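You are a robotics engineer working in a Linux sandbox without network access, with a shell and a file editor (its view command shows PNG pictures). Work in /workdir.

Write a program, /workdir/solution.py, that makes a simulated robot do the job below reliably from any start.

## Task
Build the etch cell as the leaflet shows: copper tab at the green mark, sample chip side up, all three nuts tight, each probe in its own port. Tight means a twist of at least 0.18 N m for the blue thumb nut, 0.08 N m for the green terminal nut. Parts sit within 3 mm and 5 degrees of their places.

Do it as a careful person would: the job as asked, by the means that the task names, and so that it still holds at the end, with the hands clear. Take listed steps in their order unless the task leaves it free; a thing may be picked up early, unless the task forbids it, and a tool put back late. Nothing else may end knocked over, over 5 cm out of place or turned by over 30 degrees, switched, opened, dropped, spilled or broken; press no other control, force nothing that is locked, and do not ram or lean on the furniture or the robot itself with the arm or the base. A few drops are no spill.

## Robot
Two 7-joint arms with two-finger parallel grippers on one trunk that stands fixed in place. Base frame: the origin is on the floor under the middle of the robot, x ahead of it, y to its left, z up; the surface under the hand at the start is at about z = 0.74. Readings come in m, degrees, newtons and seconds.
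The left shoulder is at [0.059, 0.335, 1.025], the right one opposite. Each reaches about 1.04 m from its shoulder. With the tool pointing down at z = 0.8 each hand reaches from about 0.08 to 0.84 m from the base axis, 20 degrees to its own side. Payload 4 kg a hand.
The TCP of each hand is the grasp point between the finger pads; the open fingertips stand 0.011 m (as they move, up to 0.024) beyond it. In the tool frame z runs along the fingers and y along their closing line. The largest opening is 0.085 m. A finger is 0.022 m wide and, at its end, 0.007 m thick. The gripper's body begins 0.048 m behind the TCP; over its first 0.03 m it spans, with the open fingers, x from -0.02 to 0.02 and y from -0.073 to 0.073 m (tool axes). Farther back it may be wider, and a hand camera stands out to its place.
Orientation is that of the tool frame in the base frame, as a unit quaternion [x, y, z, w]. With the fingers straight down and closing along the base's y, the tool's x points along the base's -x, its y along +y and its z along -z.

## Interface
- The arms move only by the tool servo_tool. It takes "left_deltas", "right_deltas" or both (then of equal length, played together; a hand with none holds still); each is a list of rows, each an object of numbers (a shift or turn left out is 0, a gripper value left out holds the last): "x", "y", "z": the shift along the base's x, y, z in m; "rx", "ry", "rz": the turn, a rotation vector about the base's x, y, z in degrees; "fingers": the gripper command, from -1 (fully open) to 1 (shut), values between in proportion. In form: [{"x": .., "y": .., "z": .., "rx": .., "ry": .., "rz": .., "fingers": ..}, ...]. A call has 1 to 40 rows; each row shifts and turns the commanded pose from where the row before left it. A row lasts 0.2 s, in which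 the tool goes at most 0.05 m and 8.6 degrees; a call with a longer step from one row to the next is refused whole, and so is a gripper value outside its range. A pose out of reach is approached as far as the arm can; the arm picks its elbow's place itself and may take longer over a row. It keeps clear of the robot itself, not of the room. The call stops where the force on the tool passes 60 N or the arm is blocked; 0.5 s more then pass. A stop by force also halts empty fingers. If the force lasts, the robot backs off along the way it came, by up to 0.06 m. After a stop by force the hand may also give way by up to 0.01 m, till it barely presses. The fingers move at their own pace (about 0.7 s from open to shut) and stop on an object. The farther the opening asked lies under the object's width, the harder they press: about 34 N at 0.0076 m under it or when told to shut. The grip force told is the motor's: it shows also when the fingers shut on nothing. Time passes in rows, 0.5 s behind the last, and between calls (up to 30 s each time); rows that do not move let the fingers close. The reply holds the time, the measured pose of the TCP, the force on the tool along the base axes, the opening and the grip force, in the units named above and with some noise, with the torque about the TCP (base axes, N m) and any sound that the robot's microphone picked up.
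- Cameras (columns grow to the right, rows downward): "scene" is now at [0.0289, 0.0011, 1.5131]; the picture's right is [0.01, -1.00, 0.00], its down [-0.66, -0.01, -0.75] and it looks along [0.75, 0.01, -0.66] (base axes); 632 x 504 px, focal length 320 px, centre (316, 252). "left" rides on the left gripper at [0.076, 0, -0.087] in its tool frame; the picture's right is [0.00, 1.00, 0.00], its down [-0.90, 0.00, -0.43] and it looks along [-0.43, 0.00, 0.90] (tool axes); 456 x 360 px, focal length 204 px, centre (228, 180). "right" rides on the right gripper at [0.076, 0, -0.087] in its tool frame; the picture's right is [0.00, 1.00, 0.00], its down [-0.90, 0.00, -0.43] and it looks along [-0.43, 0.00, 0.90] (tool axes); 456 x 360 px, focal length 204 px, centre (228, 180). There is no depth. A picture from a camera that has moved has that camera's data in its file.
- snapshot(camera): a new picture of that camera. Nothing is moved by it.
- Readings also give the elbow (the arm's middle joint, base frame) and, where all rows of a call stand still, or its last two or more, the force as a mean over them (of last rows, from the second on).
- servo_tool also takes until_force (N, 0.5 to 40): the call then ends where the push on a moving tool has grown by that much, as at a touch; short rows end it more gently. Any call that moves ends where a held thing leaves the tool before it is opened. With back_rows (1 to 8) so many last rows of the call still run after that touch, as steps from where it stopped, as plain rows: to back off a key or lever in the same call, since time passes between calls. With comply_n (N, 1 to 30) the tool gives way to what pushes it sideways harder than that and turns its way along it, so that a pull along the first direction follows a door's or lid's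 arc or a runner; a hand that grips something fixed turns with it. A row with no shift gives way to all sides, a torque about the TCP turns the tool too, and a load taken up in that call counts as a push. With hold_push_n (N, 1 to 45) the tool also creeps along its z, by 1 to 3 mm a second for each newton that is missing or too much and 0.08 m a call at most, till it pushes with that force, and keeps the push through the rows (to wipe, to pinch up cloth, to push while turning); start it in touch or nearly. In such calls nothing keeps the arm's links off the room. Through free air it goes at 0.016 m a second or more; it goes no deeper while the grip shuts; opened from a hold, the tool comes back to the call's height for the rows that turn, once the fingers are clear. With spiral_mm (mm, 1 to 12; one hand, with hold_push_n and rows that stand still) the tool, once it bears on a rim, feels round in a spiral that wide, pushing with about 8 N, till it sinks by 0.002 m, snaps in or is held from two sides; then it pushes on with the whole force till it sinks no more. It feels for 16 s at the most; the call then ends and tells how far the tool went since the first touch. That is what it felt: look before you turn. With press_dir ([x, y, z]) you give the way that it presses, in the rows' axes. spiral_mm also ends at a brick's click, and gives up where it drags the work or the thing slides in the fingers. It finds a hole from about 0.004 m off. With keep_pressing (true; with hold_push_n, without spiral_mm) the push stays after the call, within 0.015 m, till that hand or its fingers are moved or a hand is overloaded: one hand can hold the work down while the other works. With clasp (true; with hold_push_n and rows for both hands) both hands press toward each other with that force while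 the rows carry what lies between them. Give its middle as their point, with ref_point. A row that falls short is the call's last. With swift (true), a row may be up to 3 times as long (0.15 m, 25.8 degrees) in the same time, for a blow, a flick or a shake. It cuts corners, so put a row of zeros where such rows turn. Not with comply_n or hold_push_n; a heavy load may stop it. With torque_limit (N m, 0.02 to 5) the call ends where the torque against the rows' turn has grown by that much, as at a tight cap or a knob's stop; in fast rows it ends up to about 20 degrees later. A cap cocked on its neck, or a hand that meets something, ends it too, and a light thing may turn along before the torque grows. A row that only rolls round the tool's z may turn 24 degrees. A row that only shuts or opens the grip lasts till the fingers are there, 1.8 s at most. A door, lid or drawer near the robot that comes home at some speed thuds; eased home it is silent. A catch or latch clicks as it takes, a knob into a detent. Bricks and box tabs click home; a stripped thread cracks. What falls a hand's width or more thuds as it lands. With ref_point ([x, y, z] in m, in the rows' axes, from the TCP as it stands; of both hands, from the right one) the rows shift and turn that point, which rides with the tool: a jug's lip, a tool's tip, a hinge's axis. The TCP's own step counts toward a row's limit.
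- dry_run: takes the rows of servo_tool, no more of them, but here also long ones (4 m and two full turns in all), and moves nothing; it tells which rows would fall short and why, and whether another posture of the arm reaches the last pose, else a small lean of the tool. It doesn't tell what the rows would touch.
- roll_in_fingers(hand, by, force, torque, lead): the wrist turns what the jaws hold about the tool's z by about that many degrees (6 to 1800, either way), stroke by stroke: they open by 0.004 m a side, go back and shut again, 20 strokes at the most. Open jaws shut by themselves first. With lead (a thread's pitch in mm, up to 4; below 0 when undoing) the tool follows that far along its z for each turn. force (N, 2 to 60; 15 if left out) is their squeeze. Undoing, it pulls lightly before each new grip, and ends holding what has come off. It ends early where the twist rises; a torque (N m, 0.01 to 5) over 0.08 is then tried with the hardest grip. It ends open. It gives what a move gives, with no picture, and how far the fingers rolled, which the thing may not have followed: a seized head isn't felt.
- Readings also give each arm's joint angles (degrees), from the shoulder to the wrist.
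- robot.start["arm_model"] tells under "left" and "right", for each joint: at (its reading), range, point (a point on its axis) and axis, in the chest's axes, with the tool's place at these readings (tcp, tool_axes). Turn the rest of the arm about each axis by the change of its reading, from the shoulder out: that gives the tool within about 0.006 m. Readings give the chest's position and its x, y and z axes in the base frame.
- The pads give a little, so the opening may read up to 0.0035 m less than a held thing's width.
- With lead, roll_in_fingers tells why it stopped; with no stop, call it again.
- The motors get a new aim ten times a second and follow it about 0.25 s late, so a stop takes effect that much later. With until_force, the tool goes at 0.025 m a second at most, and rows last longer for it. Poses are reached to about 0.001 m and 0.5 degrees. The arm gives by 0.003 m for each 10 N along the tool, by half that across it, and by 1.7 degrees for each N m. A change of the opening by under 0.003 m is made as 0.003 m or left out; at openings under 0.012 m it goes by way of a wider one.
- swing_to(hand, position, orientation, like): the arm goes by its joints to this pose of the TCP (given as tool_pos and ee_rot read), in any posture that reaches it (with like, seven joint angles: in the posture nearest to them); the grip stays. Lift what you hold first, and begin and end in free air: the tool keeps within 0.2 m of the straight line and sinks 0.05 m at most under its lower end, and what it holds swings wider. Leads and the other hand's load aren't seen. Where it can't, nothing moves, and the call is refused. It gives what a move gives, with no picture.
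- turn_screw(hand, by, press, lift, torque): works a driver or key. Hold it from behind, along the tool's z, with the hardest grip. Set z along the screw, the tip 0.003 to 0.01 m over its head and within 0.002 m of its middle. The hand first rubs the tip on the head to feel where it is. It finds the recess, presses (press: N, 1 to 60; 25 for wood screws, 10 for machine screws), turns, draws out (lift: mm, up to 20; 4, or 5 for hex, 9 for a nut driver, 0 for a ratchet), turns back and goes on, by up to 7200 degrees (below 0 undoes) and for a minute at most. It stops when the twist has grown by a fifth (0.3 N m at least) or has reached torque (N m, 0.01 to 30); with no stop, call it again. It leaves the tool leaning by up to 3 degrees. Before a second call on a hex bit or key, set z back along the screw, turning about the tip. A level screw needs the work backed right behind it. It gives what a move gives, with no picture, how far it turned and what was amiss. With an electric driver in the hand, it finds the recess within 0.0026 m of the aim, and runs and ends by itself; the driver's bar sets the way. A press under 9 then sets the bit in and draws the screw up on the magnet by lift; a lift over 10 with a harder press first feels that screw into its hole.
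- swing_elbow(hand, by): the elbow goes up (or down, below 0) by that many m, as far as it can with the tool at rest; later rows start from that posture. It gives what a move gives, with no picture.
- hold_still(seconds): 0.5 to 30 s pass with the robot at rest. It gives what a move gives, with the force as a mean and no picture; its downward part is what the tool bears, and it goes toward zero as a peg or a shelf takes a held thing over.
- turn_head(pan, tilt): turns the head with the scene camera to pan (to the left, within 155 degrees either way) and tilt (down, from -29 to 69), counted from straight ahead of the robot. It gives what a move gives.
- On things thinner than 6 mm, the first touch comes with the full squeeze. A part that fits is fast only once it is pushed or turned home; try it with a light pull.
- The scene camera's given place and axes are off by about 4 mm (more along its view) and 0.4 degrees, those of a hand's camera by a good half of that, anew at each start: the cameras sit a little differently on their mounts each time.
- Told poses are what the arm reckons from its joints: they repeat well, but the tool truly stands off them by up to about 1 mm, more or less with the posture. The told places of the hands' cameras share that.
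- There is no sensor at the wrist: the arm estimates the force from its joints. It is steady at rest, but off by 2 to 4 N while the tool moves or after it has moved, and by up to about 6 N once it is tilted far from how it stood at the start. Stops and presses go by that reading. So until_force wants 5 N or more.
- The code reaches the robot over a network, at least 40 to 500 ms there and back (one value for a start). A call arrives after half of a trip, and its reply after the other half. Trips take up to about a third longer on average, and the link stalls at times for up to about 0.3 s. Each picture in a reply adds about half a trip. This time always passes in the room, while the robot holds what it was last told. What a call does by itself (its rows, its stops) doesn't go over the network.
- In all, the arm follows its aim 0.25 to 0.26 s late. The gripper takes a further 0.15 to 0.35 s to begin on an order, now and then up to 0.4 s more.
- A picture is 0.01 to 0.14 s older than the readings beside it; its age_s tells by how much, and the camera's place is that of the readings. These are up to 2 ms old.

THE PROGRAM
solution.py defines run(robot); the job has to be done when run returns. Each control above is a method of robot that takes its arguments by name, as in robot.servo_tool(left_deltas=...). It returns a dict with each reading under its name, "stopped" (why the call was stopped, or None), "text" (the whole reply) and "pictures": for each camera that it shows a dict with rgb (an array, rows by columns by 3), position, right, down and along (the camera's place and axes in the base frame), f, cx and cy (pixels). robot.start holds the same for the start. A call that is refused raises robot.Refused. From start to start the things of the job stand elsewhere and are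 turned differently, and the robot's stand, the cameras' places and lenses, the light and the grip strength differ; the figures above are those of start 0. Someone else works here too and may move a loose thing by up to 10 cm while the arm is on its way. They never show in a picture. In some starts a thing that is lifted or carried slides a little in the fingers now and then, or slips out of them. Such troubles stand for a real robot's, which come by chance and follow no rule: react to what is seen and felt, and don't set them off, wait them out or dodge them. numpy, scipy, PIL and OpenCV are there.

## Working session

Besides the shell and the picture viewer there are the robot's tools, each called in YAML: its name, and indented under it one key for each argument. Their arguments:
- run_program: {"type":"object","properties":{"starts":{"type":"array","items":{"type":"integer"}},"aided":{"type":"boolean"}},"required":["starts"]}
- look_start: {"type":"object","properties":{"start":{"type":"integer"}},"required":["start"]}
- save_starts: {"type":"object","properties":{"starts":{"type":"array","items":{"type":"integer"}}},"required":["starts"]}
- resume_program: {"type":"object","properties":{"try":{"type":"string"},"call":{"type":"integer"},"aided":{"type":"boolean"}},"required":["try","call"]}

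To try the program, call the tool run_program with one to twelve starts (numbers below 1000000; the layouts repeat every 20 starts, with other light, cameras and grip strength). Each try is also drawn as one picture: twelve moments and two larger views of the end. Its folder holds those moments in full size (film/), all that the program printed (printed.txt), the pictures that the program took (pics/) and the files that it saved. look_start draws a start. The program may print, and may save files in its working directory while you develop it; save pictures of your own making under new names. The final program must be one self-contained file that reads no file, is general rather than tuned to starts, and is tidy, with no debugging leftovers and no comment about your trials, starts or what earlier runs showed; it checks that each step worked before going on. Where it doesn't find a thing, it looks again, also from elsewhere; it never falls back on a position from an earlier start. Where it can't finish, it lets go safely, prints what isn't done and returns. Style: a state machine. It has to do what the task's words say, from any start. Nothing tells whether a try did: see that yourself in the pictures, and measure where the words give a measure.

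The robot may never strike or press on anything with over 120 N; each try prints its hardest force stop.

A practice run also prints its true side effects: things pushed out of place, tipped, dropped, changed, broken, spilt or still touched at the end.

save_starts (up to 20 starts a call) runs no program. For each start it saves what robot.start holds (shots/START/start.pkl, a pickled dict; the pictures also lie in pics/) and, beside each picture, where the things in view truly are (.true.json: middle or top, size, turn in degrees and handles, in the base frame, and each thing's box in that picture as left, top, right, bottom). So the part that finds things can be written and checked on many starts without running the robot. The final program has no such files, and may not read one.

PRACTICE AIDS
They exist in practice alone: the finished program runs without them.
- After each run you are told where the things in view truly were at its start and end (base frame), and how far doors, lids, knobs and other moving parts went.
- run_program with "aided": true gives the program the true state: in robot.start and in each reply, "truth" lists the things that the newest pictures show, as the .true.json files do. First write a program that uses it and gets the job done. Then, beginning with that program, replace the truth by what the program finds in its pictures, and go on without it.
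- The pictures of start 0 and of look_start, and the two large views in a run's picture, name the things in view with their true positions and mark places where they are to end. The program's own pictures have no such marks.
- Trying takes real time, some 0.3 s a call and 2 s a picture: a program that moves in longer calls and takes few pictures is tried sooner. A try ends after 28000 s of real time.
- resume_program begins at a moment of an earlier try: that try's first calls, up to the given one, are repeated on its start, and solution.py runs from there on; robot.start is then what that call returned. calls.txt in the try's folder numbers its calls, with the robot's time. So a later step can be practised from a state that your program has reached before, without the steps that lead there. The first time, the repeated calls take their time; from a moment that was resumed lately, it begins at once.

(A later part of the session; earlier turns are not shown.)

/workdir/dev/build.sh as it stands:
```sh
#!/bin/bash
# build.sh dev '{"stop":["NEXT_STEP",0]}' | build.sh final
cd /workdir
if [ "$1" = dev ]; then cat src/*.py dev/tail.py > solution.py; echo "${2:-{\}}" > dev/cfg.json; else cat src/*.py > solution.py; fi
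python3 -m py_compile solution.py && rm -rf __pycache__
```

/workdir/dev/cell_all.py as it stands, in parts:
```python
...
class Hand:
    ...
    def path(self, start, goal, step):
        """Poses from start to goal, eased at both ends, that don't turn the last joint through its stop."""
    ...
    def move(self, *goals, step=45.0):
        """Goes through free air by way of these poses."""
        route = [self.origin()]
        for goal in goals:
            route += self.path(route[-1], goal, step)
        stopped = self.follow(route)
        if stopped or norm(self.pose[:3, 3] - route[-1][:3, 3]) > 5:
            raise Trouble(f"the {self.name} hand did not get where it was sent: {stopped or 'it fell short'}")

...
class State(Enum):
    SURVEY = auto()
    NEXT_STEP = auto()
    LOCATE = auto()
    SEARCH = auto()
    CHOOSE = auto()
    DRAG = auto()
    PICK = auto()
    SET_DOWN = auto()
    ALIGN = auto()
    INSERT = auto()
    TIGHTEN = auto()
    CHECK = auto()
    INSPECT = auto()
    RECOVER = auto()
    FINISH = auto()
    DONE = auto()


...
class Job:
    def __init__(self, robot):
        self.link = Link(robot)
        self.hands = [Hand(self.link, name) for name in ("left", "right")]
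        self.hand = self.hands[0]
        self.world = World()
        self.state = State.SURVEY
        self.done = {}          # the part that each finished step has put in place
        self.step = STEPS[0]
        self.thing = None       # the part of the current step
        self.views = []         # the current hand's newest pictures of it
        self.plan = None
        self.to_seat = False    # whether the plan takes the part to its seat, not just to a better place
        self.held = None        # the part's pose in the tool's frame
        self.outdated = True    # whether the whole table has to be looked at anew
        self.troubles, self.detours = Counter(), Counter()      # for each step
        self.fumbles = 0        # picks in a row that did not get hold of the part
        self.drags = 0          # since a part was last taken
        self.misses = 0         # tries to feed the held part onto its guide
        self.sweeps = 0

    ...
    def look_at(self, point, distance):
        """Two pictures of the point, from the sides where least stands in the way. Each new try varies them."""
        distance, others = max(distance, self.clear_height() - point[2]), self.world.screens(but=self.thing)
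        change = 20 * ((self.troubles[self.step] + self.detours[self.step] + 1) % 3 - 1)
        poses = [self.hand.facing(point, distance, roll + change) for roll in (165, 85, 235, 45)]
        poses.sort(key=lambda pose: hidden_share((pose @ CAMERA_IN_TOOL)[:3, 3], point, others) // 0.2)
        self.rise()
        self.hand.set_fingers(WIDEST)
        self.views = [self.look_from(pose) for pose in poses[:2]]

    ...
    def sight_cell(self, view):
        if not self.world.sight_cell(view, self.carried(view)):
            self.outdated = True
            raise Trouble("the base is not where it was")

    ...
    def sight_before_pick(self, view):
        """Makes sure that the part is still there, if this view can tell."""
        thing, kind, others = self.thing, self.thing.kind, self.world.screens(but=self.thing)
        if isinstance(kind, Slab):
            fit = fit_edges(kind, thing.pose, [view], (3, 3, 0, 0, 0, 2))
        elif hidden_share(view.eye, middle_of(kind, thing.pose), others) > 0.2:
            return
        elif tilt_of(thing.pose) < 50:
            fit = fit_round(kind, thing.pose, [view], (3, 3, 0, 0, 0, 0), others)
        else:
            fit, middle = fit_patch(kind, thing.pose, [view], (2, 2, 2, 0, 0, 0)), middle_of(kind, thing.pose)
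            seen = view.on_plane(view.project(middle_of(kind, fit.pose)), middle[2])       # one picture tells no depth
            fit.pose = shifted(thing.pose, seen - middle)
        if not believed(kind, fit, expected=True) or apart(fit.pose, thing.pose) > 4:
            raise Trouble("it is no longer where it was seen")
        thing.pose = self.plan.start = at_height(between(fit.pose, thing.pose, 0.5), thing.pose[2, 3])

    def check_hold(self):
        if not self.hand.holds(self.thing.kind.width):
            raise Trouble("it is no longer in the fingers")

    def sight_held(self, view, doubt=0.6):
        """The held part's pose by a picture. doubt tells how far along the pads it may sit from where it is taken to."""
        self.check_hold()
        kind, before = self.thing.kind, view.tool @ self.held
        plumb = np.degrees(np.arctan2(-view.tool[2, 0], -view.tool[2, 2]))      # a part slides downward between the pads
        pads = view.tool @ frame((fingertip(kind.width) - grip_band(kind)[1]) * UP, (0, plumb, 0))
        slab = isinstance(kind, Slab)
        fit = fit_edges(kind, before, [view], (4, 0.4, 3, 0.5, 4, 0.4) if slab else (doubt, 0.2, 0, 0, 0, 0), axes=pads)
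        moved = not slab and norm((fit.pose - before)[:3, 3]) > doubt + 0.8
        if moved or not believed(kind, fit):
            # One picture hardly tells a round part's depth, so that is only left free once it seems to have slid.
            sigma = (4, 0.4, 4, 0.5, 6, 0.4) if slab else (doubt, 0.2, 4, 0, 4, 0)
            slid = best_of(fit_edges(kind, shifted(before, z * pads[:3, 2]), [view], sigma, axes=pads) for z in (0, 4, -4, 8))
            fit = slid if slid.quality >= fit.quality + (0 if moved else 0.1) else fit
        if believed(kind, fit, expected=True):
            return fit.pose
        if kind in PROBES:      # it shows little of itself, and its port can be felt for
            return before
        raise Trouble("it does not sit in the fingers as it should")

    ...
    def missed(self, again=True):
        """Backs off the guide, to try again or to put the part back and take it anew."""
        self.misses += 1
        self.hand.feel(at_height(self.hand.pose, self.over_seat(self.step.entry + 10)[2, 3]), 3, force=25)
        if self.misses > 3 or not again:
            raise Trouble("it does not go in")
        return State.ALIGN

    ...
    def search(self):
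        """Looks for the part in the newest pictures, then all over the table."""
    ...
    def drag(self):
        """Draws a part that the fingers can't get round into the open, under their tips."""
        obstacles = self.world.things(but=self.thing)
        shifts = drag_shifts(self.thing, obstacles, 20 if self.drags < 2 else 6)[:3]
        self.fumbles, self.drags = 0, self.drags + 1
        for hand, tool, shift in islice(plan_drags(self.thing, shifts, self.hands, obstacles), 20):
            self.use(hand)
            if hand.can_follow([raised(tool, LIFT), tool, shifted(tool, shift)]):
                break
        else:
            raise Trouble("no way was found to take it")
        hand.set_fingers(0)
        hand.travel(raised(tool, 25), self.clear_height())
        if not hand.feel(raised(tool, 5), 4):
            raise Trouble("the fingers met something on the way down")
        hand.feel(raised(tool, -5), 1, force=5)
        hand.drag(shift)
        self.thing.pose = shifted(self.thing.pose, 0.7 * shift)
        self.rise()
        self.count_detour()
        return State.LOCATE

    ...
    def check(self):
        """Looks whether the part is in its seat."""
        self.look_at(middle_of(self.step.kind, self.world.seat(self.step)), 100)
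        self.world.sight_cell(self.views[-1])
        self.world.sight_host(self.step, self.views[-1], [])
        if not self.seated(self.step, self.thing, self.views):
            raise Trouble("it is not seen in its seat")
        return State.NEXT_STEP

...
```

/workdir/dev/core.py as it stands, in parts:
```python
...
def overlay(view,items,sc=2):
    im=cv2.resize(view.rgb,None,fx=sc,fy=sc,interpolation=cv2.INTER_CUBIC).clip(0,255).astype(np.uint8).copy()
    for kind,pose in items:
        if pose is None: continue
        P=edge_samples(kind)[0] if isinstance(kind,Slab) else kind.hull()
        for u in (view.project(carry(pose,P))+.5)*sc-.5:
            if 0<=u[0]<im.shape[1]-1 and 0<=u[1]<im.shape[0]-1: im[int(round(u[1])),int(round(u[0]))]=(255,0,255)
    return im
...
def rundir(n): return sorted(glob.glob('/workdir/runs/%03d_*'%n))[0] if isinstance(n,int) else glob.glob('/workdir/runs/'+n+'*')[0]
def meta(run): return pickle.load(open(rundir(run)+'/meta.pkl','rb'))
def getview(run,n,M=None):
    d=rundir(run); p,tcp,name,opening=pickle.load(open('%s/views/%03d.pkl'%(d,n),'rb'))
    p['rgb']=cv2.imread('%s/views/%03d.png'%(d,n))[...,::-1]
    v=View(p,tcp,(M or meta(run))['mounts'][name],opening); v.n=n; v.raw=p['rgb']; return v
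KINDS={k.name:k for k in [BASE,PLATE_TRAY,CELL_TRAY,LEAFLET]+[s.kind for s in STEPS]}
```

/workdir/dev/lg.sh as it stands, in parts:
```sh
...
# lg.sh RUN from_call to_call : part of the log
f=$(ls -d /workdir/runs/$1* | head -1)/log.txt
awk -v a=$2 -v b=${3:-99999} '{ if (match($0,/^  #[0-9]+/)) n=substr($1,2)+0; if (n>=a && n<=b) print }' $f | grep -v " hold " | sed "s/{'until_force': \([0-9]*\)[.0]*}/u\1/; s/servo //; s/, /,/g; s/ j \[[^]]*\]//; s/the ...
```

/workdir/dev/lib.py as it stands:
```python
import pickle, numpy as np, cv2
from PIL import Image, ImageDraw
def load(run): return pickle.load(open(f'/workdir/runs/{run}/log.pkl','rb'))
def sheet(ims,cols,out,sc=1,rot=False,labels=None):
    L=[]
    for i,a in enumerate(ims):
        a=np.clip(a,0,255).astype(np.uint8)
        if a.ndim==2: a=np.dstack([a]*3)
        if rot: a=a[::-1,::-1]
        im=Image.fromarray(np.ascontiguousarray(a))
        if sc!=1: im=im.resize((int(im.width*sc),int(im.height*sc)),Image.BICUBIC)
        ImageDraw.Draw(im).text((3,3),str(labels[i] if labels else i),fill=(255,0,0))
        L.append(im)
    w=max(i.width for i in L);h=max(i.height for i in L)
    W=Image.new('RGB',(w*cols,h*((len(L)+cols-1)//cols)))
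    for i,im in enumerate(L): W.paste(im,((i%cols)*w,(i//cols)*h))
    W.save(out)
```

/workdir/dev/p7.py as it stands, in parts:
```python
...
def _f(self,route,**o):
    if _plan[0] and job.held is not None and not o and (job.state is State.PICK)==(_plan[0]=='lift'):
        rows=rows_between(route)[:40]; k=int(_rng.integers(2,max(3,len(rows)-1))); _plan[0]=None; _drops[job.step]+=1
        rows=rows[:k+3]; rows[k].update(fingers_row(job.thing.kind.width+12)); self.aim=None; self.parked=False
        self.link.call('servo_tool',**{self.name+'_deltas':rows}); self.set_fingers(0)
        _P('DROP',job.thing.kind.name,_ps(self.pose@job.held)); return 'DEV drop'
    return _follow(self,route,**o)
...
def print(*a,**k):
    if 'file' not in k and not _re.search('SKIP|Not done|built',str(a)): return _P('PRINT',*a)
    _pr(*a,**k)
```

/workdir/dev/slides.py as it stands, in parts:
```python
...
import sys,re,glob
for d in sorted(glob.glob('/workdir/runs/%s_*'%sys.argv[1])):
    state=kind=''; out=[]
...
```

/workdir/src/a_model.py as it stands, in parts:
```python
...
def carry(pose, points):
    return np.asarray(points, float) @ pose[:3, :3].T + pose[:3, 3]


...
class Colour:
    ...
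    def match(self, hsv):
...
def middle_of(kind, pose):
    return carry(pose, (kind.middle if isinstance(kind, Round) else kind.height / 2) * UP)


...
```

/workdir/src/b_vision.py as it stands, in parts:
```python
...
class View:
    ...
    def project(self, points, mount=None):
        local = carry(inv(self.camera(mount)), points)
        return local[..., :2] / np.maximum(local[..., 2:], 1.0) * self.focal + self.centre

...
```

```bash
cd /workdir; cp src/* src_bak_024/; mv src_bak_024 src_bak_025; cd dev; cat > drops.py <<'E'
# drops.py BATCH [kindword] : one line per drop
import sys,glob,re,pickle,os
AB={'DRAG':'G','LOCATE':'L','SEARCH':'?','CHOOSE':'','PICK':'P','SET_DOWN':'D','ALIGN':'A','INSERT':'I','TIGHTEN':'T','CHECK':'C','RECOVER':'','NEXT_STEP':'','SURVEY':'S','FINISH':'F','INSPECT':''}
TR={'no way':'noway','nowhere':'nowhere','nearer':'near','no longer where':'moved','met something':'met','get hold':'nohold','sit in the':'sit','not go in':'noin','not seen in its':'unseen','in the way':'way','DEV drop':'DROP','left the tool':'SLIP','did not get where':'short','no longer in the':'SLIP','base is not':'base','refused':'refused'}
out=[]
for r in sorted(glob.glob('/workdir/runs/%s_*'%sys.argv[1])):
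    cur=None; n=0
    for l in open(r+'/log.txt'):
        m=re.match(r'== (\w+) (.*) call (\d+)',l)
        if m:
            n=int(m[3])
            if m[1]=='NEXT_STEP' and cur and cur['last'] in ('CHECK','TIGHTEN','LOCATE','FINISH') or m[1]=='INSPECT': cur=None
            if cur is None and m[1] in ('LOCATE',): cur=dict(run=r[-3:],kind=m[2],at=None,seq='',n=n,ok=True,last=''); out.append(cur)
            if cur is None: continue
            cur['seq']+=AB[m[1]]; cur['last']=m[1]
            if m[1]=='FINISH': cur['ok']=False
        elif cur is None: continue
        elif l.startswith('DROP'): cur['at']=[int(float(v)) for v in l[l.index('[')+1:].split()[:3]]; cur['n']=n
        elif l.startswith('PRINT'):
            cur['seq']+=next(('[%s]'%v for k,v in TR.items() if k in l),'' if re.search('looking|SKIP|Not done|built',l) else '[%s]'%l[-30:-1])
sel=[c for c in out if len(sys.argv)<3 or sys.argv[2] in c['kind']]
for c in sorted(sel,key=lambda c:(c['kind'].split()[-1],c['ok'],c['run'])):
    s=re.sub(r'((?:L\?){3,})',lambda m:'(L?)%d'%(len(m[1])//2),c['seq']); s=re.sub(r'^LPA?\[DROP\]','*',s)
    if not c['ok'] or '[' in s or 'G' in s or len(s)>14: print('ok ' if c['ok'] else 'BAD',c['run'],c['n'],c['kind'][:9],c['at'],s[:150])
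import collections; print(sorted(collections.Counter((c['kind'].split()[-1],bool(c['at']),c['ok']) for c in sel).items()))
E
cat > land.py <<'E'
# land.py BATCH cols half scale start:n:word ... : crop round the true place of the thing (word in its true name), with the last fit drawn
from core import *
B=sys.argv[1]; half=int(sys.argv[3]); sc=float(sys.argv[4]); ims=[]; lab=[]
TN={'yellow':'yellow probe','heat':'black probe','reference':'blue probe','counter':'red probe','thumb':'blue thumb nut','terminal':'green terminal nut','ring':'orange ring','lid':'grey lid','body':'white cell body','seal':'black seal plate','chip':'purple chip sample','beige':'beige sample plate','copper':'copper plate'}
for a in sys.argv[5:]:
    p=a.split(':'); run='%s_start%s'%(B,p[0]); M=meta(run); n=min(k for k in M['meta'] if k>=int(p[1])); v=getview(run,n,M)
    f=rundir(run)+'/views/%03d.tru'%n
    T=[t for t in (pickle.load(open(f,'rb')) if os.path.exists(f) else []) if p[2] in t['name']]
    fs=[f for f in M['fits'] if n in f[2] and f[1]==TN[p[2]]]; aim=carry(v.tool,(0,0,100))
    t=min(T,key=lambda t:norm((1000*np.array(t['centre'])-aim)[:2])) if T else None
    c=1000*np.array(t['centre']) if t else aim
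    f=max(fs,key=lambda f:f[5]-norm(middle_of(KINDS[f[1]],f[4])-c)/60) if fs else None
    print(a,n,t and (t['centre'],t['yaw'],t['tilt']),f and '%s q%.2f mid %s axis %s'%(f[0],f[5],middle_of(KINDS[f[1]],f[4]).round(0),f[4][:3,2]))
    v.rgb=np.float32(v.raw); im=overlay(v,[(KINDS[f[1]],f[4])] if f else [],sc)
    h=int(half*sc); im=cv2.copyMakeBorder(im,h,h,h,h,0); x,y=np.int32(np.clip(v.project(c),0,(455,359))*sc)
    ims.append(im[y:y+2*h,x:x+2*h]); lab.append('%s:%d'%(p[0],n))
sheet(ims,int(sys.argv[2]),'/workdir/pics/a.png',1,True,lab)
E
cat > firstl.py <<'E'
import sys,re
# firstl.py BATCH start:n:word ... -> args for land.py: the views of the LOCATE that led to the first CHOOSE after n (else first LOCATE)
out=[]
for a in sys.argv[2:]:
    s,n,w=a.split(':'); L=[(m[1],int(m[2])) for l in open('/workdir/runs/%s_start%s/log.txt'%(sys.argv[1],s)) if (m:=re.match(r'== (\w+) .* call (\d+)',l)) and int(m[2])>=int(n)]
    end=next((i for i,x in enumerate(L) if x[0] in('FINISH','CHECK')),len(L)); L=L[:end]
    c=next((x[1] for x in L if x[0]=='CHOOSE'),None) or next(x[1] for x in L if x[0]=='SEARCH')
    out+=['%s:%d:%s'%(s,c-3,w),'%s:%d:%s'%(s,c,w)]
print(*out)
E
rm -rf ../runs/025_start*/* ; ./build.sh dev '{"patch":"/workdir/dev/p7.py","troubles":5}'; python3 drops.py 024 | tail -1
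```

```text
[(('body', False, True), 7), (('body', True, False), 1), (('body', True, True), 2), (('lid', False, True), 1), (('lid', True, False), 2), (('lid', True, True), 6), (('nut', False, False), 1), (('nut', False, True), 2), (('nut', True, False), 4), (('nut', True, True), 20), (('plate', False, True), 24), (('plate', True, False), 2), (('plate', True, True), 10), (('probe', False, False), 1), (('probe', False, True), 2), (('probe', True, False), 16), (('probe', True, True), 9), (('ring', False, True), 3), (('ring', True, False), 2), (('ring', True, True), 13), (('sample', True, True), 12)]
```

run_program:
  starts: [141,143,146,149,152,153,156]
  aided: true

```text
start 141: the program ran to its end; ended at 1923 s after 1161 calls; force stops 0; side effects: none; picture: runs/026_start141/film.png
truly, at the start (base frame, m): etch cell base middle [0.667, -0.028, 0.779], turned -89.0 degrees; copper contact plate middle [0.576, 0.301, 0.765], turned -98.0 degrees; beige sample plate middle [0.672, 0.235, 0.761], turned -90.0 degrees; purple chip sample middle [0.525, 0.155, 0.753], turned -90.0 degrees; black seal plate middle [0.75, 0.235, 0.758], turned -90.0 degrees; white cell body middle [0.685, -0.295, 0.775], turned -90.0 degrees; orange spacer ring middle [0.608, -0.341, 0.75], turned 25.0 degrees; orange spacer ring middle [0.58, -0.394, 0.75], turned -122.0 degrees; grey cell lid middle [0.595, -0.233, 0.756], turned -90.0 degrees; red counter electrode middle [0.762, -0.317, 0.787], turned -90.0 degrees; blue reference electrode middle [0.762, -0.229, 0.787], turned -90.0 degrees; black heat probe middle [0.762, -0.361, 0.787], turned -90.0 degrees; yellow gas tube middle [0.762, -0.273, 0.787], turned -90.0 degrees; blue thumb nut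 middle [0.535, -0.323, 0.756], turned 90.0 degrees; blue thumb nut middle [0.535, -0.381, 0.756], turned 90.0 degrees; green terminal nut middle [0.466, 0.357, 0.75], turned 79.0 degrees
truly, at the end (base frame, m): etch cell base middle [0.667, -0.028, 0.779], turned -89.0 degrees; beige sample plate middle [0.666, -0.028, 0.771], turned -89.0 degrees; purple chip sample middle [0.525, 0.155, 0.753], turned -90.0 degrees; white cell body middle [0.666, -0.028, 0.808], turned -90.0 degrees; grey cell lid middle [0.666, -0.028, 0.838], turned -89.0 degrees; red counter electrode middle [0.665, 0.006, 0.84], turned 134.0 degrees; blue reference electrode middle [0.666, -0.017, 0.84], turned -33.0 degrees; black heat probe middle [0.666, -0.039, 0.84], turned -44.0 degrees; yellow gas tube middle [0.666, -0.062, 0.84], turned 177.0 degrees; blue thumb nut middle [0.666, 0.058, 0.813], turned 159.0 degrees; blue thumb nut middle [0.667, -0.114, 0.813], turned 102.0 degrees; green terminal nut middle [0.61, -0.028, 0.78], turned 142.0 degrees; probe parts board middle [0.641, -0.295, 0.767], turned -90.0 degrees; plate parts board middle [0.64, 0.235, 0.748], turned -90.0 degrees
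not found in survey ['grey lid']
#288 SKIP purple chip sample
#1161 The etch cell is built.
steps done 15 calls 1161 real 2035 cpu 170 MB 134

start 143: the program ran to its end; ended at 2403 s after 1338 calls; force stops 0; side effects: none; picture: runs/026_start143/film.png
truly, at the start (base frame, m): etch cell base middle [0.654, -0.038, 0.779], turned -90.0 degrees; copper contact plate middle [0.572, 0.272, 0.765], turned -93.0 degrees; beige sample plate middle [0.673, 0.266, 0.761], turned -93.0 degrees; purple chip sample middle [0.521, 0.195, 0.753], turned -93.0 degrees; black seal plate middle [0.75, 0.262, 0.758], turned -93.0 degrees; white cell body middle [0.685, -0.295, 0.775], turned -90.0 degrees; orange spacer ring middle [0.487, -0.427, 0.742], turned -122.0 degrees; orange spacer ring middle [0.615, -0.367, 0.75], turned 125.0 degrees; grey cell lid middle [0.595, -0.233, 0.756], turned -90.0 degrees; red counter electrode middle [0.762, -0.317, 0.787], turned -90.0 degrees; blue reference electrode middle [0.762, -0.229, 0.787], turned -90.0 degrees; black heat probe middle [0.762, -0.361, 0.787], turned -90.0 degrees; yellow gas tube middle [0.762, -0.273, 0.787], turned -90.0 degrees; blue thumb nut middle [0.526, -0.276, 0.756], turned 67.0 degrees; blue thumb nut middle [0.535, -0.381, 0.756], turned 90.0 degrees; green terminal nut middle [0.531, 0.355, 0.756], turned 87.0 degrees
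truly, at the end (base frame, m): etch cell base middle [0.655, -0.038, 0.779], turned -90.0 degrees; copper contact plate middle [0.63, -0.037, 0.77], turned -91.0 degrees; beige sample plate middle [0.654, -0.038, 0.771], turned -90.0 degrees; white cell body middle [0.655, -0.037, 0.809], turned -90.0 degrees; orange spacer ring middle [0.655, 0.048, 0.795], turned -175.0 degrees; grey cell lid middle [0.654, -0.037, 0.838], turned -90.0 degrees; red counter electrode middle [0.654, -0.003, 0.84], turned 118.0 degrees; blue reference electrode middle [0.812, -0.21, 0.747], turned -5.0 degrees; black heat probe middle [0.654, -0.048, 0.84], turned 158.0 degrees; yellow gas tube middle [0.682, -0.094, 0.8], turned 95.0 degrees; blue thumb nut middle [0.655, 0.048, 0.813], turned 158.0 degrees; blue thumb nut middle [0.654, -0.124, 0.813], turned 110.0 degrees; green terminal nut middle [0.598, -0.037, 0.78], turned -22.0 degrees; plate parts board middle [0.641, 0.268, 0.748], turned -93.0 degrees; probe parts board middle [0.648, -0.29, 0.767], turned -90.0 degrees
#953 SKIP yellow probe
#1205 SKIP blue probe
#1338 The etch cell is built.
steps done 15 calls 1338 real 2685 cpu 327 MB 134

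start 146: the program ran to its end; ended at 2969 s after 1532 calls; force stops 0; side effects: w cell terminal on the floor; picture: runs/026_start146/film.png
truly, at the start (base frame, m): etch cell base middle [0.668, -0.092, 0.779], turned -90.0 degrees; copper contact plate middle [0.553, 0.298, 0.761], turned 98.0 degrees; beige sample plate middle [0.672, 0.185, 0.761], turned -90.0 degrees; purple chip sample middle [0.525, 0.105, 0.753], turned -90.0 degrees; black seal plate middle [0.75, 0.185, 0.758], turned -90.0 degrees; white cell body middle [0.685, -0.345, 0.775], turned -90.0 degrees; orange spacer ring middle [0.6, -0.373, 0.75], turned -90.0 degrees; orange spacer ring middle [0.6, -0.429, 0.75], turned -90.0 degrees; grey cell lid middle [0.595, -0.283, 0.756], turned -90.0 degrees; red counter electrode middle [0.762, -0.367, 0.787], turned -90.0 degrees; blue reference electrode middle [0.762, -0.279, 0.787], turned -90.0 degrees; black heat probe middle [0.762, -0.411, 0.787], turned -90.0 degrees; yellow gas tube middle [0.762, -0.323, 0.787], turned -90.0 degrees; blue thumb nut middle [0.515, -0.336, 0.756], turned 99.0 degrees; blue thumb nut middle [0.613, -0.527, 0.748], turned -94.0 degrees; green terminal nut middle [0.813, 0.155, 0.75], turned 78.0 degrees
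truly, at the end (base frame, m): etch cell base middle [0.669, -0.092, 0.779], turned -90.0 degrees; copper contact plate middle [0.644, -0.092, 0.77], turned -90.0 degrees; beige sample plate middle [0.669, -0.092, 0.771], turned -90.0 degrees; black seal plate middle [0.669, -0.091, 0.778], turned -90.0 degrees; white cell body middle [0.668, -0.092, 0.808], turned -90.0 degrees; grey cell lid middle [0.668, -0.091, 0.838], turned -90.0 degrees; red counter electrode middle [0.668, -0.057, 0.84], turned -157.0 degrees; blue reference electrode middle [0.668, -0.079, 0.84], turned -36.0 degrees; black heat probe middle [0.668, -0.102, 0.84], turned -117.0 degrees; yellow gas tube middle [0.668, -0.125, 0.84], turned 33.0 degrees; blue thumb nut middle [0.669, -0.006, 0.813], turned 127.0 degrees; blue thumb nut middle [0.669, -0.178, 0.813], turned 67.0 degrees; probe parts board middle [0.64, -0.345, 0.767], turned -90.0 degrees
not found in survey ['green terminal nut', 'blue probe']
not found in survey ['green terminal nut']
#943 SKIP green terminal nut
not found in survey ['green terminal nut']
#1532 The etch cell is built.
steps done 15 calls 1532 real 3032 cpu 257 MB 134

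start 149: the program ran to its end; ended at 1795 s after 902 calls; force stops 0; side effects: none; picture: runs/026_start149/film.png
truly, at the start (base frame, m): etch cell base middle [0.65, -0.072, 0.779], turned -89.0 degrees; copper contact plate middle [0.523, 0.217, 0.76], turned 0.0 degrees; beige sample plate middle [0.667, 0.233, 0.761], turned -86.0 degrees; purple chip sample middle [0.525, 0.143, 0.753], turned -86.0 degrees; black seal plate middle [0.745, 0.238, 0.758], turned -86.0 degrees; white cell body middle [0.685, -0.345, 0.775], turned -90.0 degrees; orange spacer ring middle [0.708, -0.478, 0.742], turned 104.0 degrees; orange spacer ring middle [0.599, -0.382, 0.75], turned 55.0 degrees; grey cell lid middle [0.595, -0.283, 0.756], turned -90.0 degrees; red counter electrode middle [0.762, -0.367, 0.787], turned -90.0 degrees; blue reference electrode middle [0.762, -0.279, 0.787], turned -90.0 degrees; black heat probe middle [0.762, -0.411, 0.787], turned -90.0 degrees; yellow gas tube middle [0.762, -0.323, 0.787], turned -90.0 degrees; blue thumb nut middle [0.535, -0.373, 0.756], turned 90.0 degrees; blue thumb nut middle [0.535, -0.431, 0.756], turned 90.0 degrees; green terminal nut middle [0.515, 0.303, 0.756], turned 94.0 degrees
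truly, at the end (base frame, m): etch cell base middle [0.65, -0.072, 0.779], turned -89.0 degrees; copper contact plate middle [0.626, -0.072, 0.77], turned -89.0 degrees; beige sample plate middle [0.65, -0.072, 0.771], turned -89.0 degrees; black seal plate middle [0.65, -0.071, 0.778], turned -90.0 degrees; white cell body middle [0.649, -0.071, 0.808], turned -89.0 degrees; grey cell lid middle [0.649, -0.07, 0.838], turned -89.0 degrees; blue thumb nut middle [0.648, 0.014, 0.813], turned 126.0 degrees; blue thumb nut middle [0.651, -0.158, 0.813], turned 113.0 degrees; green terminal nut middle [0.594, -0.072, 0.78], turned -22.0 degrees; probe parts board middle [0.64, -0.346, 0.767], turned -90.0 degrees; plate parts board middle [0.635, 0.231, 0.748], turned -86.0 degrees
#902 The etch cell is built.
steps done 15 calls 902 real 1930 cpu 63 MB 131

start 152: the program ran to its end; ended at 3887 s after 2018 calls; force stops 0; side effects: w cell probe black on the floor; picture: runs/026_start152/film.png
truly, at the start (base frame, m): etch cell base middle [0.66, -0.034, 0.779], turned -86.0 degrees; copper contact plate middle [0.571, 0.235, 0.765], turned -90.0 degrees; beige sample plate middle [0.672, 0.235, 0.761], turned -90.0 degrees; purple chip sample middle [0.525, 0.155, 0.753], turned -90.0 degrees; black seal plate middle [0.75, 0.235, 0.758], turned -90.0 degrees; white cell body middle [0.685, -0.295, 0.775], turned -90.0 degrees; orange spacer ring middle [0.67, -0.428, 0.742], turned -124.0 degrees; orange spacer ring middle [0.541, -0.248, 0.75], turned 79.0 degrees; grey cell lid middle [0.595, -0.233, 0.756], turned -90.0 degrees; red counter electrode middle [0.762, -0.317, 0.787], turned -90.0 degrees; blue reference electrode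 middle [0.762, -0.229, 0.787], turned -90.0 degrees; black heat probe middle [0.762, -0.361, 0.787], turned -90.0 degrees; yellow gas tube middle [0.762, -0.273, 0.787], turned -90.0 degrees; blue thumb nut middle [0.506, -0.335, 0.756], turned -87.0 degrees; blue thumb nut middle [0.484, -0.423, 0.75], turned -86.0 degrees; green terminal nut middle [0.464, 0.339, 0.75], turned 99.0 degrees
truly, at the end (base frame, m): etch cell base middle [0.661, -0.034, 0.779], turned -86.0 degrees; copper contact plate middle [0.637, -0.036, 0.77], turned -86.0 degrees; beige sample plate middle [0.661, -0.035, 0.771], turned -86.0 degrees; white cell body middle [0.661, -0.034, 0.808], turned -86.0 degrees; orange spacer ring middle [0.667, -0.161, 0.742], turned 100.0 degrees; grey cell lid middle [0.662, -0.033, 0.838], turned -86.0 degrees; red counter electrode middle [0.66, 0.001, 0.84], turned 15.0 degrees; blue reference electrode middle [0.747, -0.034, 0.747], turned -166.0 degrees; yellow gas tube middle [0.664, -0.067, 0.84], turned 128.0 degrees; blue thumb nut middle [0.654, 0.052, 0.813], turned -37.0 degrees; blue thumb nut middle [0.667, -0.12, 0.813], turned -82.0 degrees; green terminal nut middle [0.605, -0.039, 0.78], turned -23.0 degrees; probe parts board middle [0.641, -0.295, 0.767], turned -90.0 degrees; plate parts board middle [0.64, 0.235, 0.748], turned -90.0 degrees
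#720 SKIP orange ring
not found in survey ['orange ring']
#1397 SKIP black probe
#1677 SKIP blue probe
#2010 SKIP red probe
#2017 The etch cell is built.
steps done 15 calls 2017 real 5630 cpu 688 MB 137

start 153: the program ran to its end; ended at 2079 s after 1202 calls; force stops 0; side effects: none; picture: runs/026_start153/film.png
truly, at the start (base frame, m): etch cell base middle [0.63, -0.076, 0.779], turned -94.0 degrees; copper contact plate middle [0.571, 0.185, 0.765], turned -90.0 degrees; beige sample plate middle [0.672, 0.185, 0.761], turned -90.0 degrees; purple chip sample middle [0.525, 0.105, 0.753], turned -90.0 degrees; black seal plate middle [0.75, 0.185, 0.758], turned -90.0 degrees; white cell body middle [0.685, -0.345, 0.775], turned -90.0 degrees; orange spacer ring middle [0.578, -0.402, 0.75], turned -20.0 degrees; orange spacer ring middle [0.617, -0.441, 0.75], turned 7.0 degrees; grey cell lid middle [0.595, -0.283, 0.756], turned -90.0 degrees; red counter electrode middle [0.762, -0.367, 0.787], turned -90.0 degrees; blue reference electrode middle [0.762, -0.279, 0.787], turned -90.0 degrees; black heat probe middle [0.762, -0.411, 0.787], turned -90.0 degrees; yellow gas tube middle [0.762, -0.323, 0.787], turned -90.0 degrees; blue thumb nut middle [0.535, -0.373, 0.756], turned 90.0 degrees; blue thumb nut middle [0.535, -0.431, 0.756], turned 90.0 degrees; green terminal nut middle [0.688, 0.33, 0.75], turned -18.0 degrees
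truly, at the end (base frame, m): etch cell base middle [0.631, -0.076, 0.779], turned -94.0 degrees; copper contact plate middle [0.606, -0.074, 0.77], turned -94.0 degrees; beige sample plate middle [0.631, -0.075, 0.771], turned -94.0 degrees; white cell body middle [0.631, -0.075, 0.808], turned -95.0 degrees; grey cell lid middle [0.631, -0.076, 0.838], turned -95.0 degrees; red counter electrode middle [0.241, 0.418, 0.747], turned 118.0 degrees; blue reference electrode middle [0.631, -0.064, 0.84], turned -41.0 degrees; black heat probe middle [0.629, -0.087, 0.84], turned -13.0 degrees; yellow gas tube middle [0.627, -0.11, 0.84], turned -37.0 degrees; blue thumb nut middle [0.637, 0.01, 0.813], turned 122.0 degrees; blue thumb nut middle [0.624, -0.162, 0.813], turned 114.0 degrees; green terminal nut middle [0.575, -0.072, 0.78], turned -112.0 degrees; probe parts board middle [0.64, -0.345, 0.767], turned -90.0 degrees
#1201 SKIP red probe
#1202 The etch cell is built.
steps done 15 calls 1202 real 2253 cpu 140 MB 134

start 156: the program ran to its end; ended at 2132 s after 1264 calls; force stops 0; side effects: none; picture: runs/026_start156/film.png
truly, at the start (base frame, m): etch cell base middle [0.648, -0.033, 0.779], turned -89.0 degrees; copper contact plate middle [0.577, 0.251, 0.765], turned -90.0 degrees; beige sample plate middle [0.678, 0.251, 0.761], turned -90.0 degrees; purple chip sample middle [0.532, 0.17, 0.753], turned -90.0 degrees; black seal plate middle [0.756, 0.252, 0.758], turned -90.0 degrees; white cell body middle [0.685, -0.295, 0.775], turned -90.0 degrees; orange spacer ring middle [0.513, -0.26, 0.75], turned -69.0 degrees; orange spacer ring middle [0.563, -0.37, 0.75], turned -69.0 degrees; grey cell lid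 middle [0.595, -0.233, 0.756], turned -90.0 degrees; red counter electrode middle [0.762, -0.317, 0.787], turned -90.0 degrees; blue reference electrode middle [0.762, -0.229, 0.787], turned -90.0 degrees; black heat probe middle [0.762, -0.361, 0.787], turned -90.0 degrees; yellow gas tube middle [0.762, -0.273, 0.787], turned -90.0 degrees; blue thumb nut middle [0.515, -0.339, 0.756], turned 72.0 degrees; blue thumb nut middle [0.587, -0.457, 0.748], turned -27.0 degrees; green terminal nut middle [0.485, 0.36, 0.748], turned -28.0 degrees
truly, at the end (base frame, m): etch cell base middle [0.648, -0.033, 0.779], turned -89.0 degrees; beige sample plate middle [0.647, -0.033, 0.771], turned -89.0 degrees; white cell body middle [0.647, -0.033, 0.808], turned -89.0 degrees; grey cell lid middle [0.647, -0.032, 0.838], turned -89.0 degrees; black heat probe middle [0.736, -0.237, 0.755], turned -172.0 degrees; blue thumb nut middle [0.646, 0.053, 0.813], turned 99.0 degrees; blue thumb nut middle [0.649, -0.119, 0.813], turned 11.0 degrees; green terminal nut middle [0.591, -0.035, 0.78], turned -54.0 degrees; probe parts board middle [0.64, -0.295, 0.767], turned -90.0 degrees; plate parts board middle [0.646, 0.251, 0.748], turned -90.0 degrees
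#1074 SKIP black probe
#1264 The etch cell is built.
steps done 15 calls 1264 real 2556 cpu 256 MB 134
```

```bash
cd /workdir/dev; python3 drops.py 026 | cut -c1-170; grep -n "chip" ../runs/026_start141/log.txt | head -12 | cut -c1-150
```

```text
BAD 146 826 green ter [774, 140, 864] L?L?LPD[DROP]L?[nowhere]L?[nowhere]SL?[nowhere]L?[near]F
ok  141 508 blue thum [522, -223, 852] L?LPD[DROP]L?LPDLPAIT
ok  141 688 green ter [590, -24, 851] LPDLPA[DROP]L?LPDLPAIT
ok  143 493 blue thum [489, 0, 764] LPD[DROP]LPDLPAIT
ok  143 584 blue thum [551, -345, 852] *LP[sit]LPAIT
ok  146 577 blue thum [569, -353, 873] LPD[DROP]LPD[sit]LPD[sit]SL?LPDLPDLPAIAIT
ok  152 763 blue thum [565, -346, 854] LP[moved]L?LPD[DROP]LP[sit]SLPDLPAIT
ok  152 898 blue thum [485, -405, 853] LPD[DROP]L?LPAIT
ok  152 961 green ter [472, 333, 864] LPD[DROP]L?LPDLPDLPAIT
ok  156 553 green ter [490, 9, 852] LPD[DROP]L?LPDLPAIT
ok  146 73 copper pl [449, -37, 860] LPD[DROP]LPAIC
BAD 143 793 yellow pr [667, -96, 860] *LGLG[noway]LG[noway]S(L?)3[nowhere]L?[nowhere]F
BAD 143 1042 blue prob [750, -205, 891] *L?LPD[way]L?LGLGLGLG[near]SL?LGLG[noway]LG[noway]F
BAD 152 1209 black pro [762, -362, 891] *L?[nowhere]L?[nowhere]SL?[nowhere]L?L?[nowhere]F
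BAD 152 1563 blue prob [725, -185, 799] L?LPA[DROP]L?LGLGLPAIAIAIAI[noin]LP[DROP]SL?LG[near]LGLPAIA[SLIP]F
BAD 152 1749 red probe [668, -3, 877] *L?LPD[SLIP]L?LPA[DROP]SL?LPDLPAIAIAIAIC[unseen]LPAIAIAIAI[noin]F
BAD 153 975 red probe [633, -40, 891] *L?[nowhere](L?)3[nowhere]SL?L?[near]L?L?[nowhere]F
BAD 156 950 black pro [617, -102, 886] *L?LPA[DROP]L?[nowhere]SL?[nowhere]L?[nowhere]F
ok  141 837 yellow pr [687, -222, 905] *L?LPA[DROP]LP[moved]SL?LPAIC
ok  143 1243 red probe [757, -278, 891] *LPA[DROP]L?LPDLPAIC
ok  146 1080 yellow pr [600, -119, 855] *L?LPDLPA[DROP]L?LPDLPAI[noin]SL?LPAIC
ok  146 1431 red probe [708, -79, 886] *L?LPA[DROP]L?LGLPDLPAIC
ok  153 782 yellow pr [625, -109, 853] *L?LP[met]LP[met]SL?LGLPDLPA[DROP]L?LPAIC
ok  156 814 yellow pr [461, 48, 866] *L?LPAIAIC[unseen]L?LPD[DROP]SL?LPAIC
ok  156 1109 blue prob [671, -61, 908] *L?LP[DROP](L?)4LPAIC
BAD 152 456 orange ri [666, -130, 856] LGLPA[DROP](L?)5[near]L?L?LGLGLGLG[near]S(L?)6[near](L?)4LP[nohold]F
BAD 141 132 purple ch None LP[moved]LP[moved]L?LP[moved]SLP[moved]L?LP[moved]F
[(('body', False, True), 4), (('body', True, True), 3), (('lid', False, True), 1), (('lid', True, True), 6), (('nut', False, True), 5), (('nut', True, False), 1), (('nut'
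155:    any purple chip sample [9, 6] q0.97 [524.8 155.1 749.1 y0.0 t0.0] d(-0.13 0.43 -0.88 | 0.0 0.0 0.0)
200:    found purple chip sample [524.8 155.1 748.0 y0.0 t0.0]
316:== LOCATE purple chip sample call 132 real 293
323:    any purple chip sample [140, 137] q0.94 [525.3 154.9 748.1 y0.0 t0.0] d(0.45 -0.21 0.13 | 0.0 0.0 0.0)
324:== CHOOSE purple chip sample call 140 real 308
326:== PICK purple chip sample call 141 real 308
331:    round purple chip sample [145] q0.00 [525.4 154.8 748.0 y-90.0 t0.0] d(0.11 0.09 0.00 | 0.0 0.0 0.0)
332:PRINT purple chip sample: it is no longer where it was seen
333:== RECOVER purple chip sample call 145 real 314
337:== NEXT_STEP purple chip sample call 148 real 317
338:== LOCATE purple chip sample call 148 real 317
344:    any purple chip sample [155, 152] q0.95 [525.1 155.0 747.4 y0.0 t0.0] d(-0.13 0.08 -0.57 | 0.0 0.0 0.0)
```

```bash
cd /workdir/dev; python3 land.py 026 6 50 2.5 141:137:chip 141:140:chip 141:145:chip $(python3 firstl.py 026 143:793:yellow 152:456:ring ) 156:990:heat 152:1749:counter 143:1070:reference 152:1590:reference 152:1640:reference | cut -c1-170
```

```text
141:137:chip 137 ([0.525, 0.155, 0.753], -90.0, 0) any q0.94 mid [525. 155. 753.] axis [0. 0. 1.]
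141:140:chip 140 ([0.525, 0.155, 0.753], -90.0, 0) any q0.94 mid [525. 155. 753.] axis [0. 0. 1.]
141:145:chip 145 ([0.525, 0.155, 0.753], -90.0, 0) round q0.00 mid [525. 155. 753.] axis [0. 0. 1.]
143:799:yellow 799 ([0.683, -0.094, 0.8], 95.0, 90) any q0.90 mid [665. -97. 805.] axis [-1.   -0.08  0.02]
143:802:yellow 802 ([0.683, -0.094, 0.8], 95.0, 90) any q0.90 mid [665. -97. 805.] axis [-1.   -0.08  0.02]
152:526:ring 526 ([0.667, -0.161, 0.742], 101.0, 180) any q0.87 mid [ 668. -163.  745.] axis [-0.51 -0.79 -0.33]
152:529:ring 529 ([0.667, -0.161, 0.742], 101.0, 180) any q0.87 mid [ 668. -163.  745.] axis [-0.51 -0.79 -0.33]
156:990:heat 990 None round q-0.00 mid [649.   2. 858.] axis [0. 0. 1.]
152:1749:counter 1749 ([0.428, -0.171, 0.802], -62.0, 90) edge q1.00 mid [ 444. -164.  802.] axis [0.89 0.45 0.  ]
143:1070:reference 1072 ([0.483, 0.012, 0.765], -82.0, 52) edge q0.75 mid [492.  -1. 775.] axis [ 0.49 -0.85 -0.21]
152:1590:reference 1594 ([0.741, -0.218, 0.755], 5.0, 90) round q0.00 mid [668.  -4. 858.] axis [0. 0. 1.]
152:1640:reference 1642 ([0.721, -0.217, 0.755], -176.0, 90) any q0.98 mid [ 723. -236.  756.] axis [ 0.08 -1.    0.02]
```

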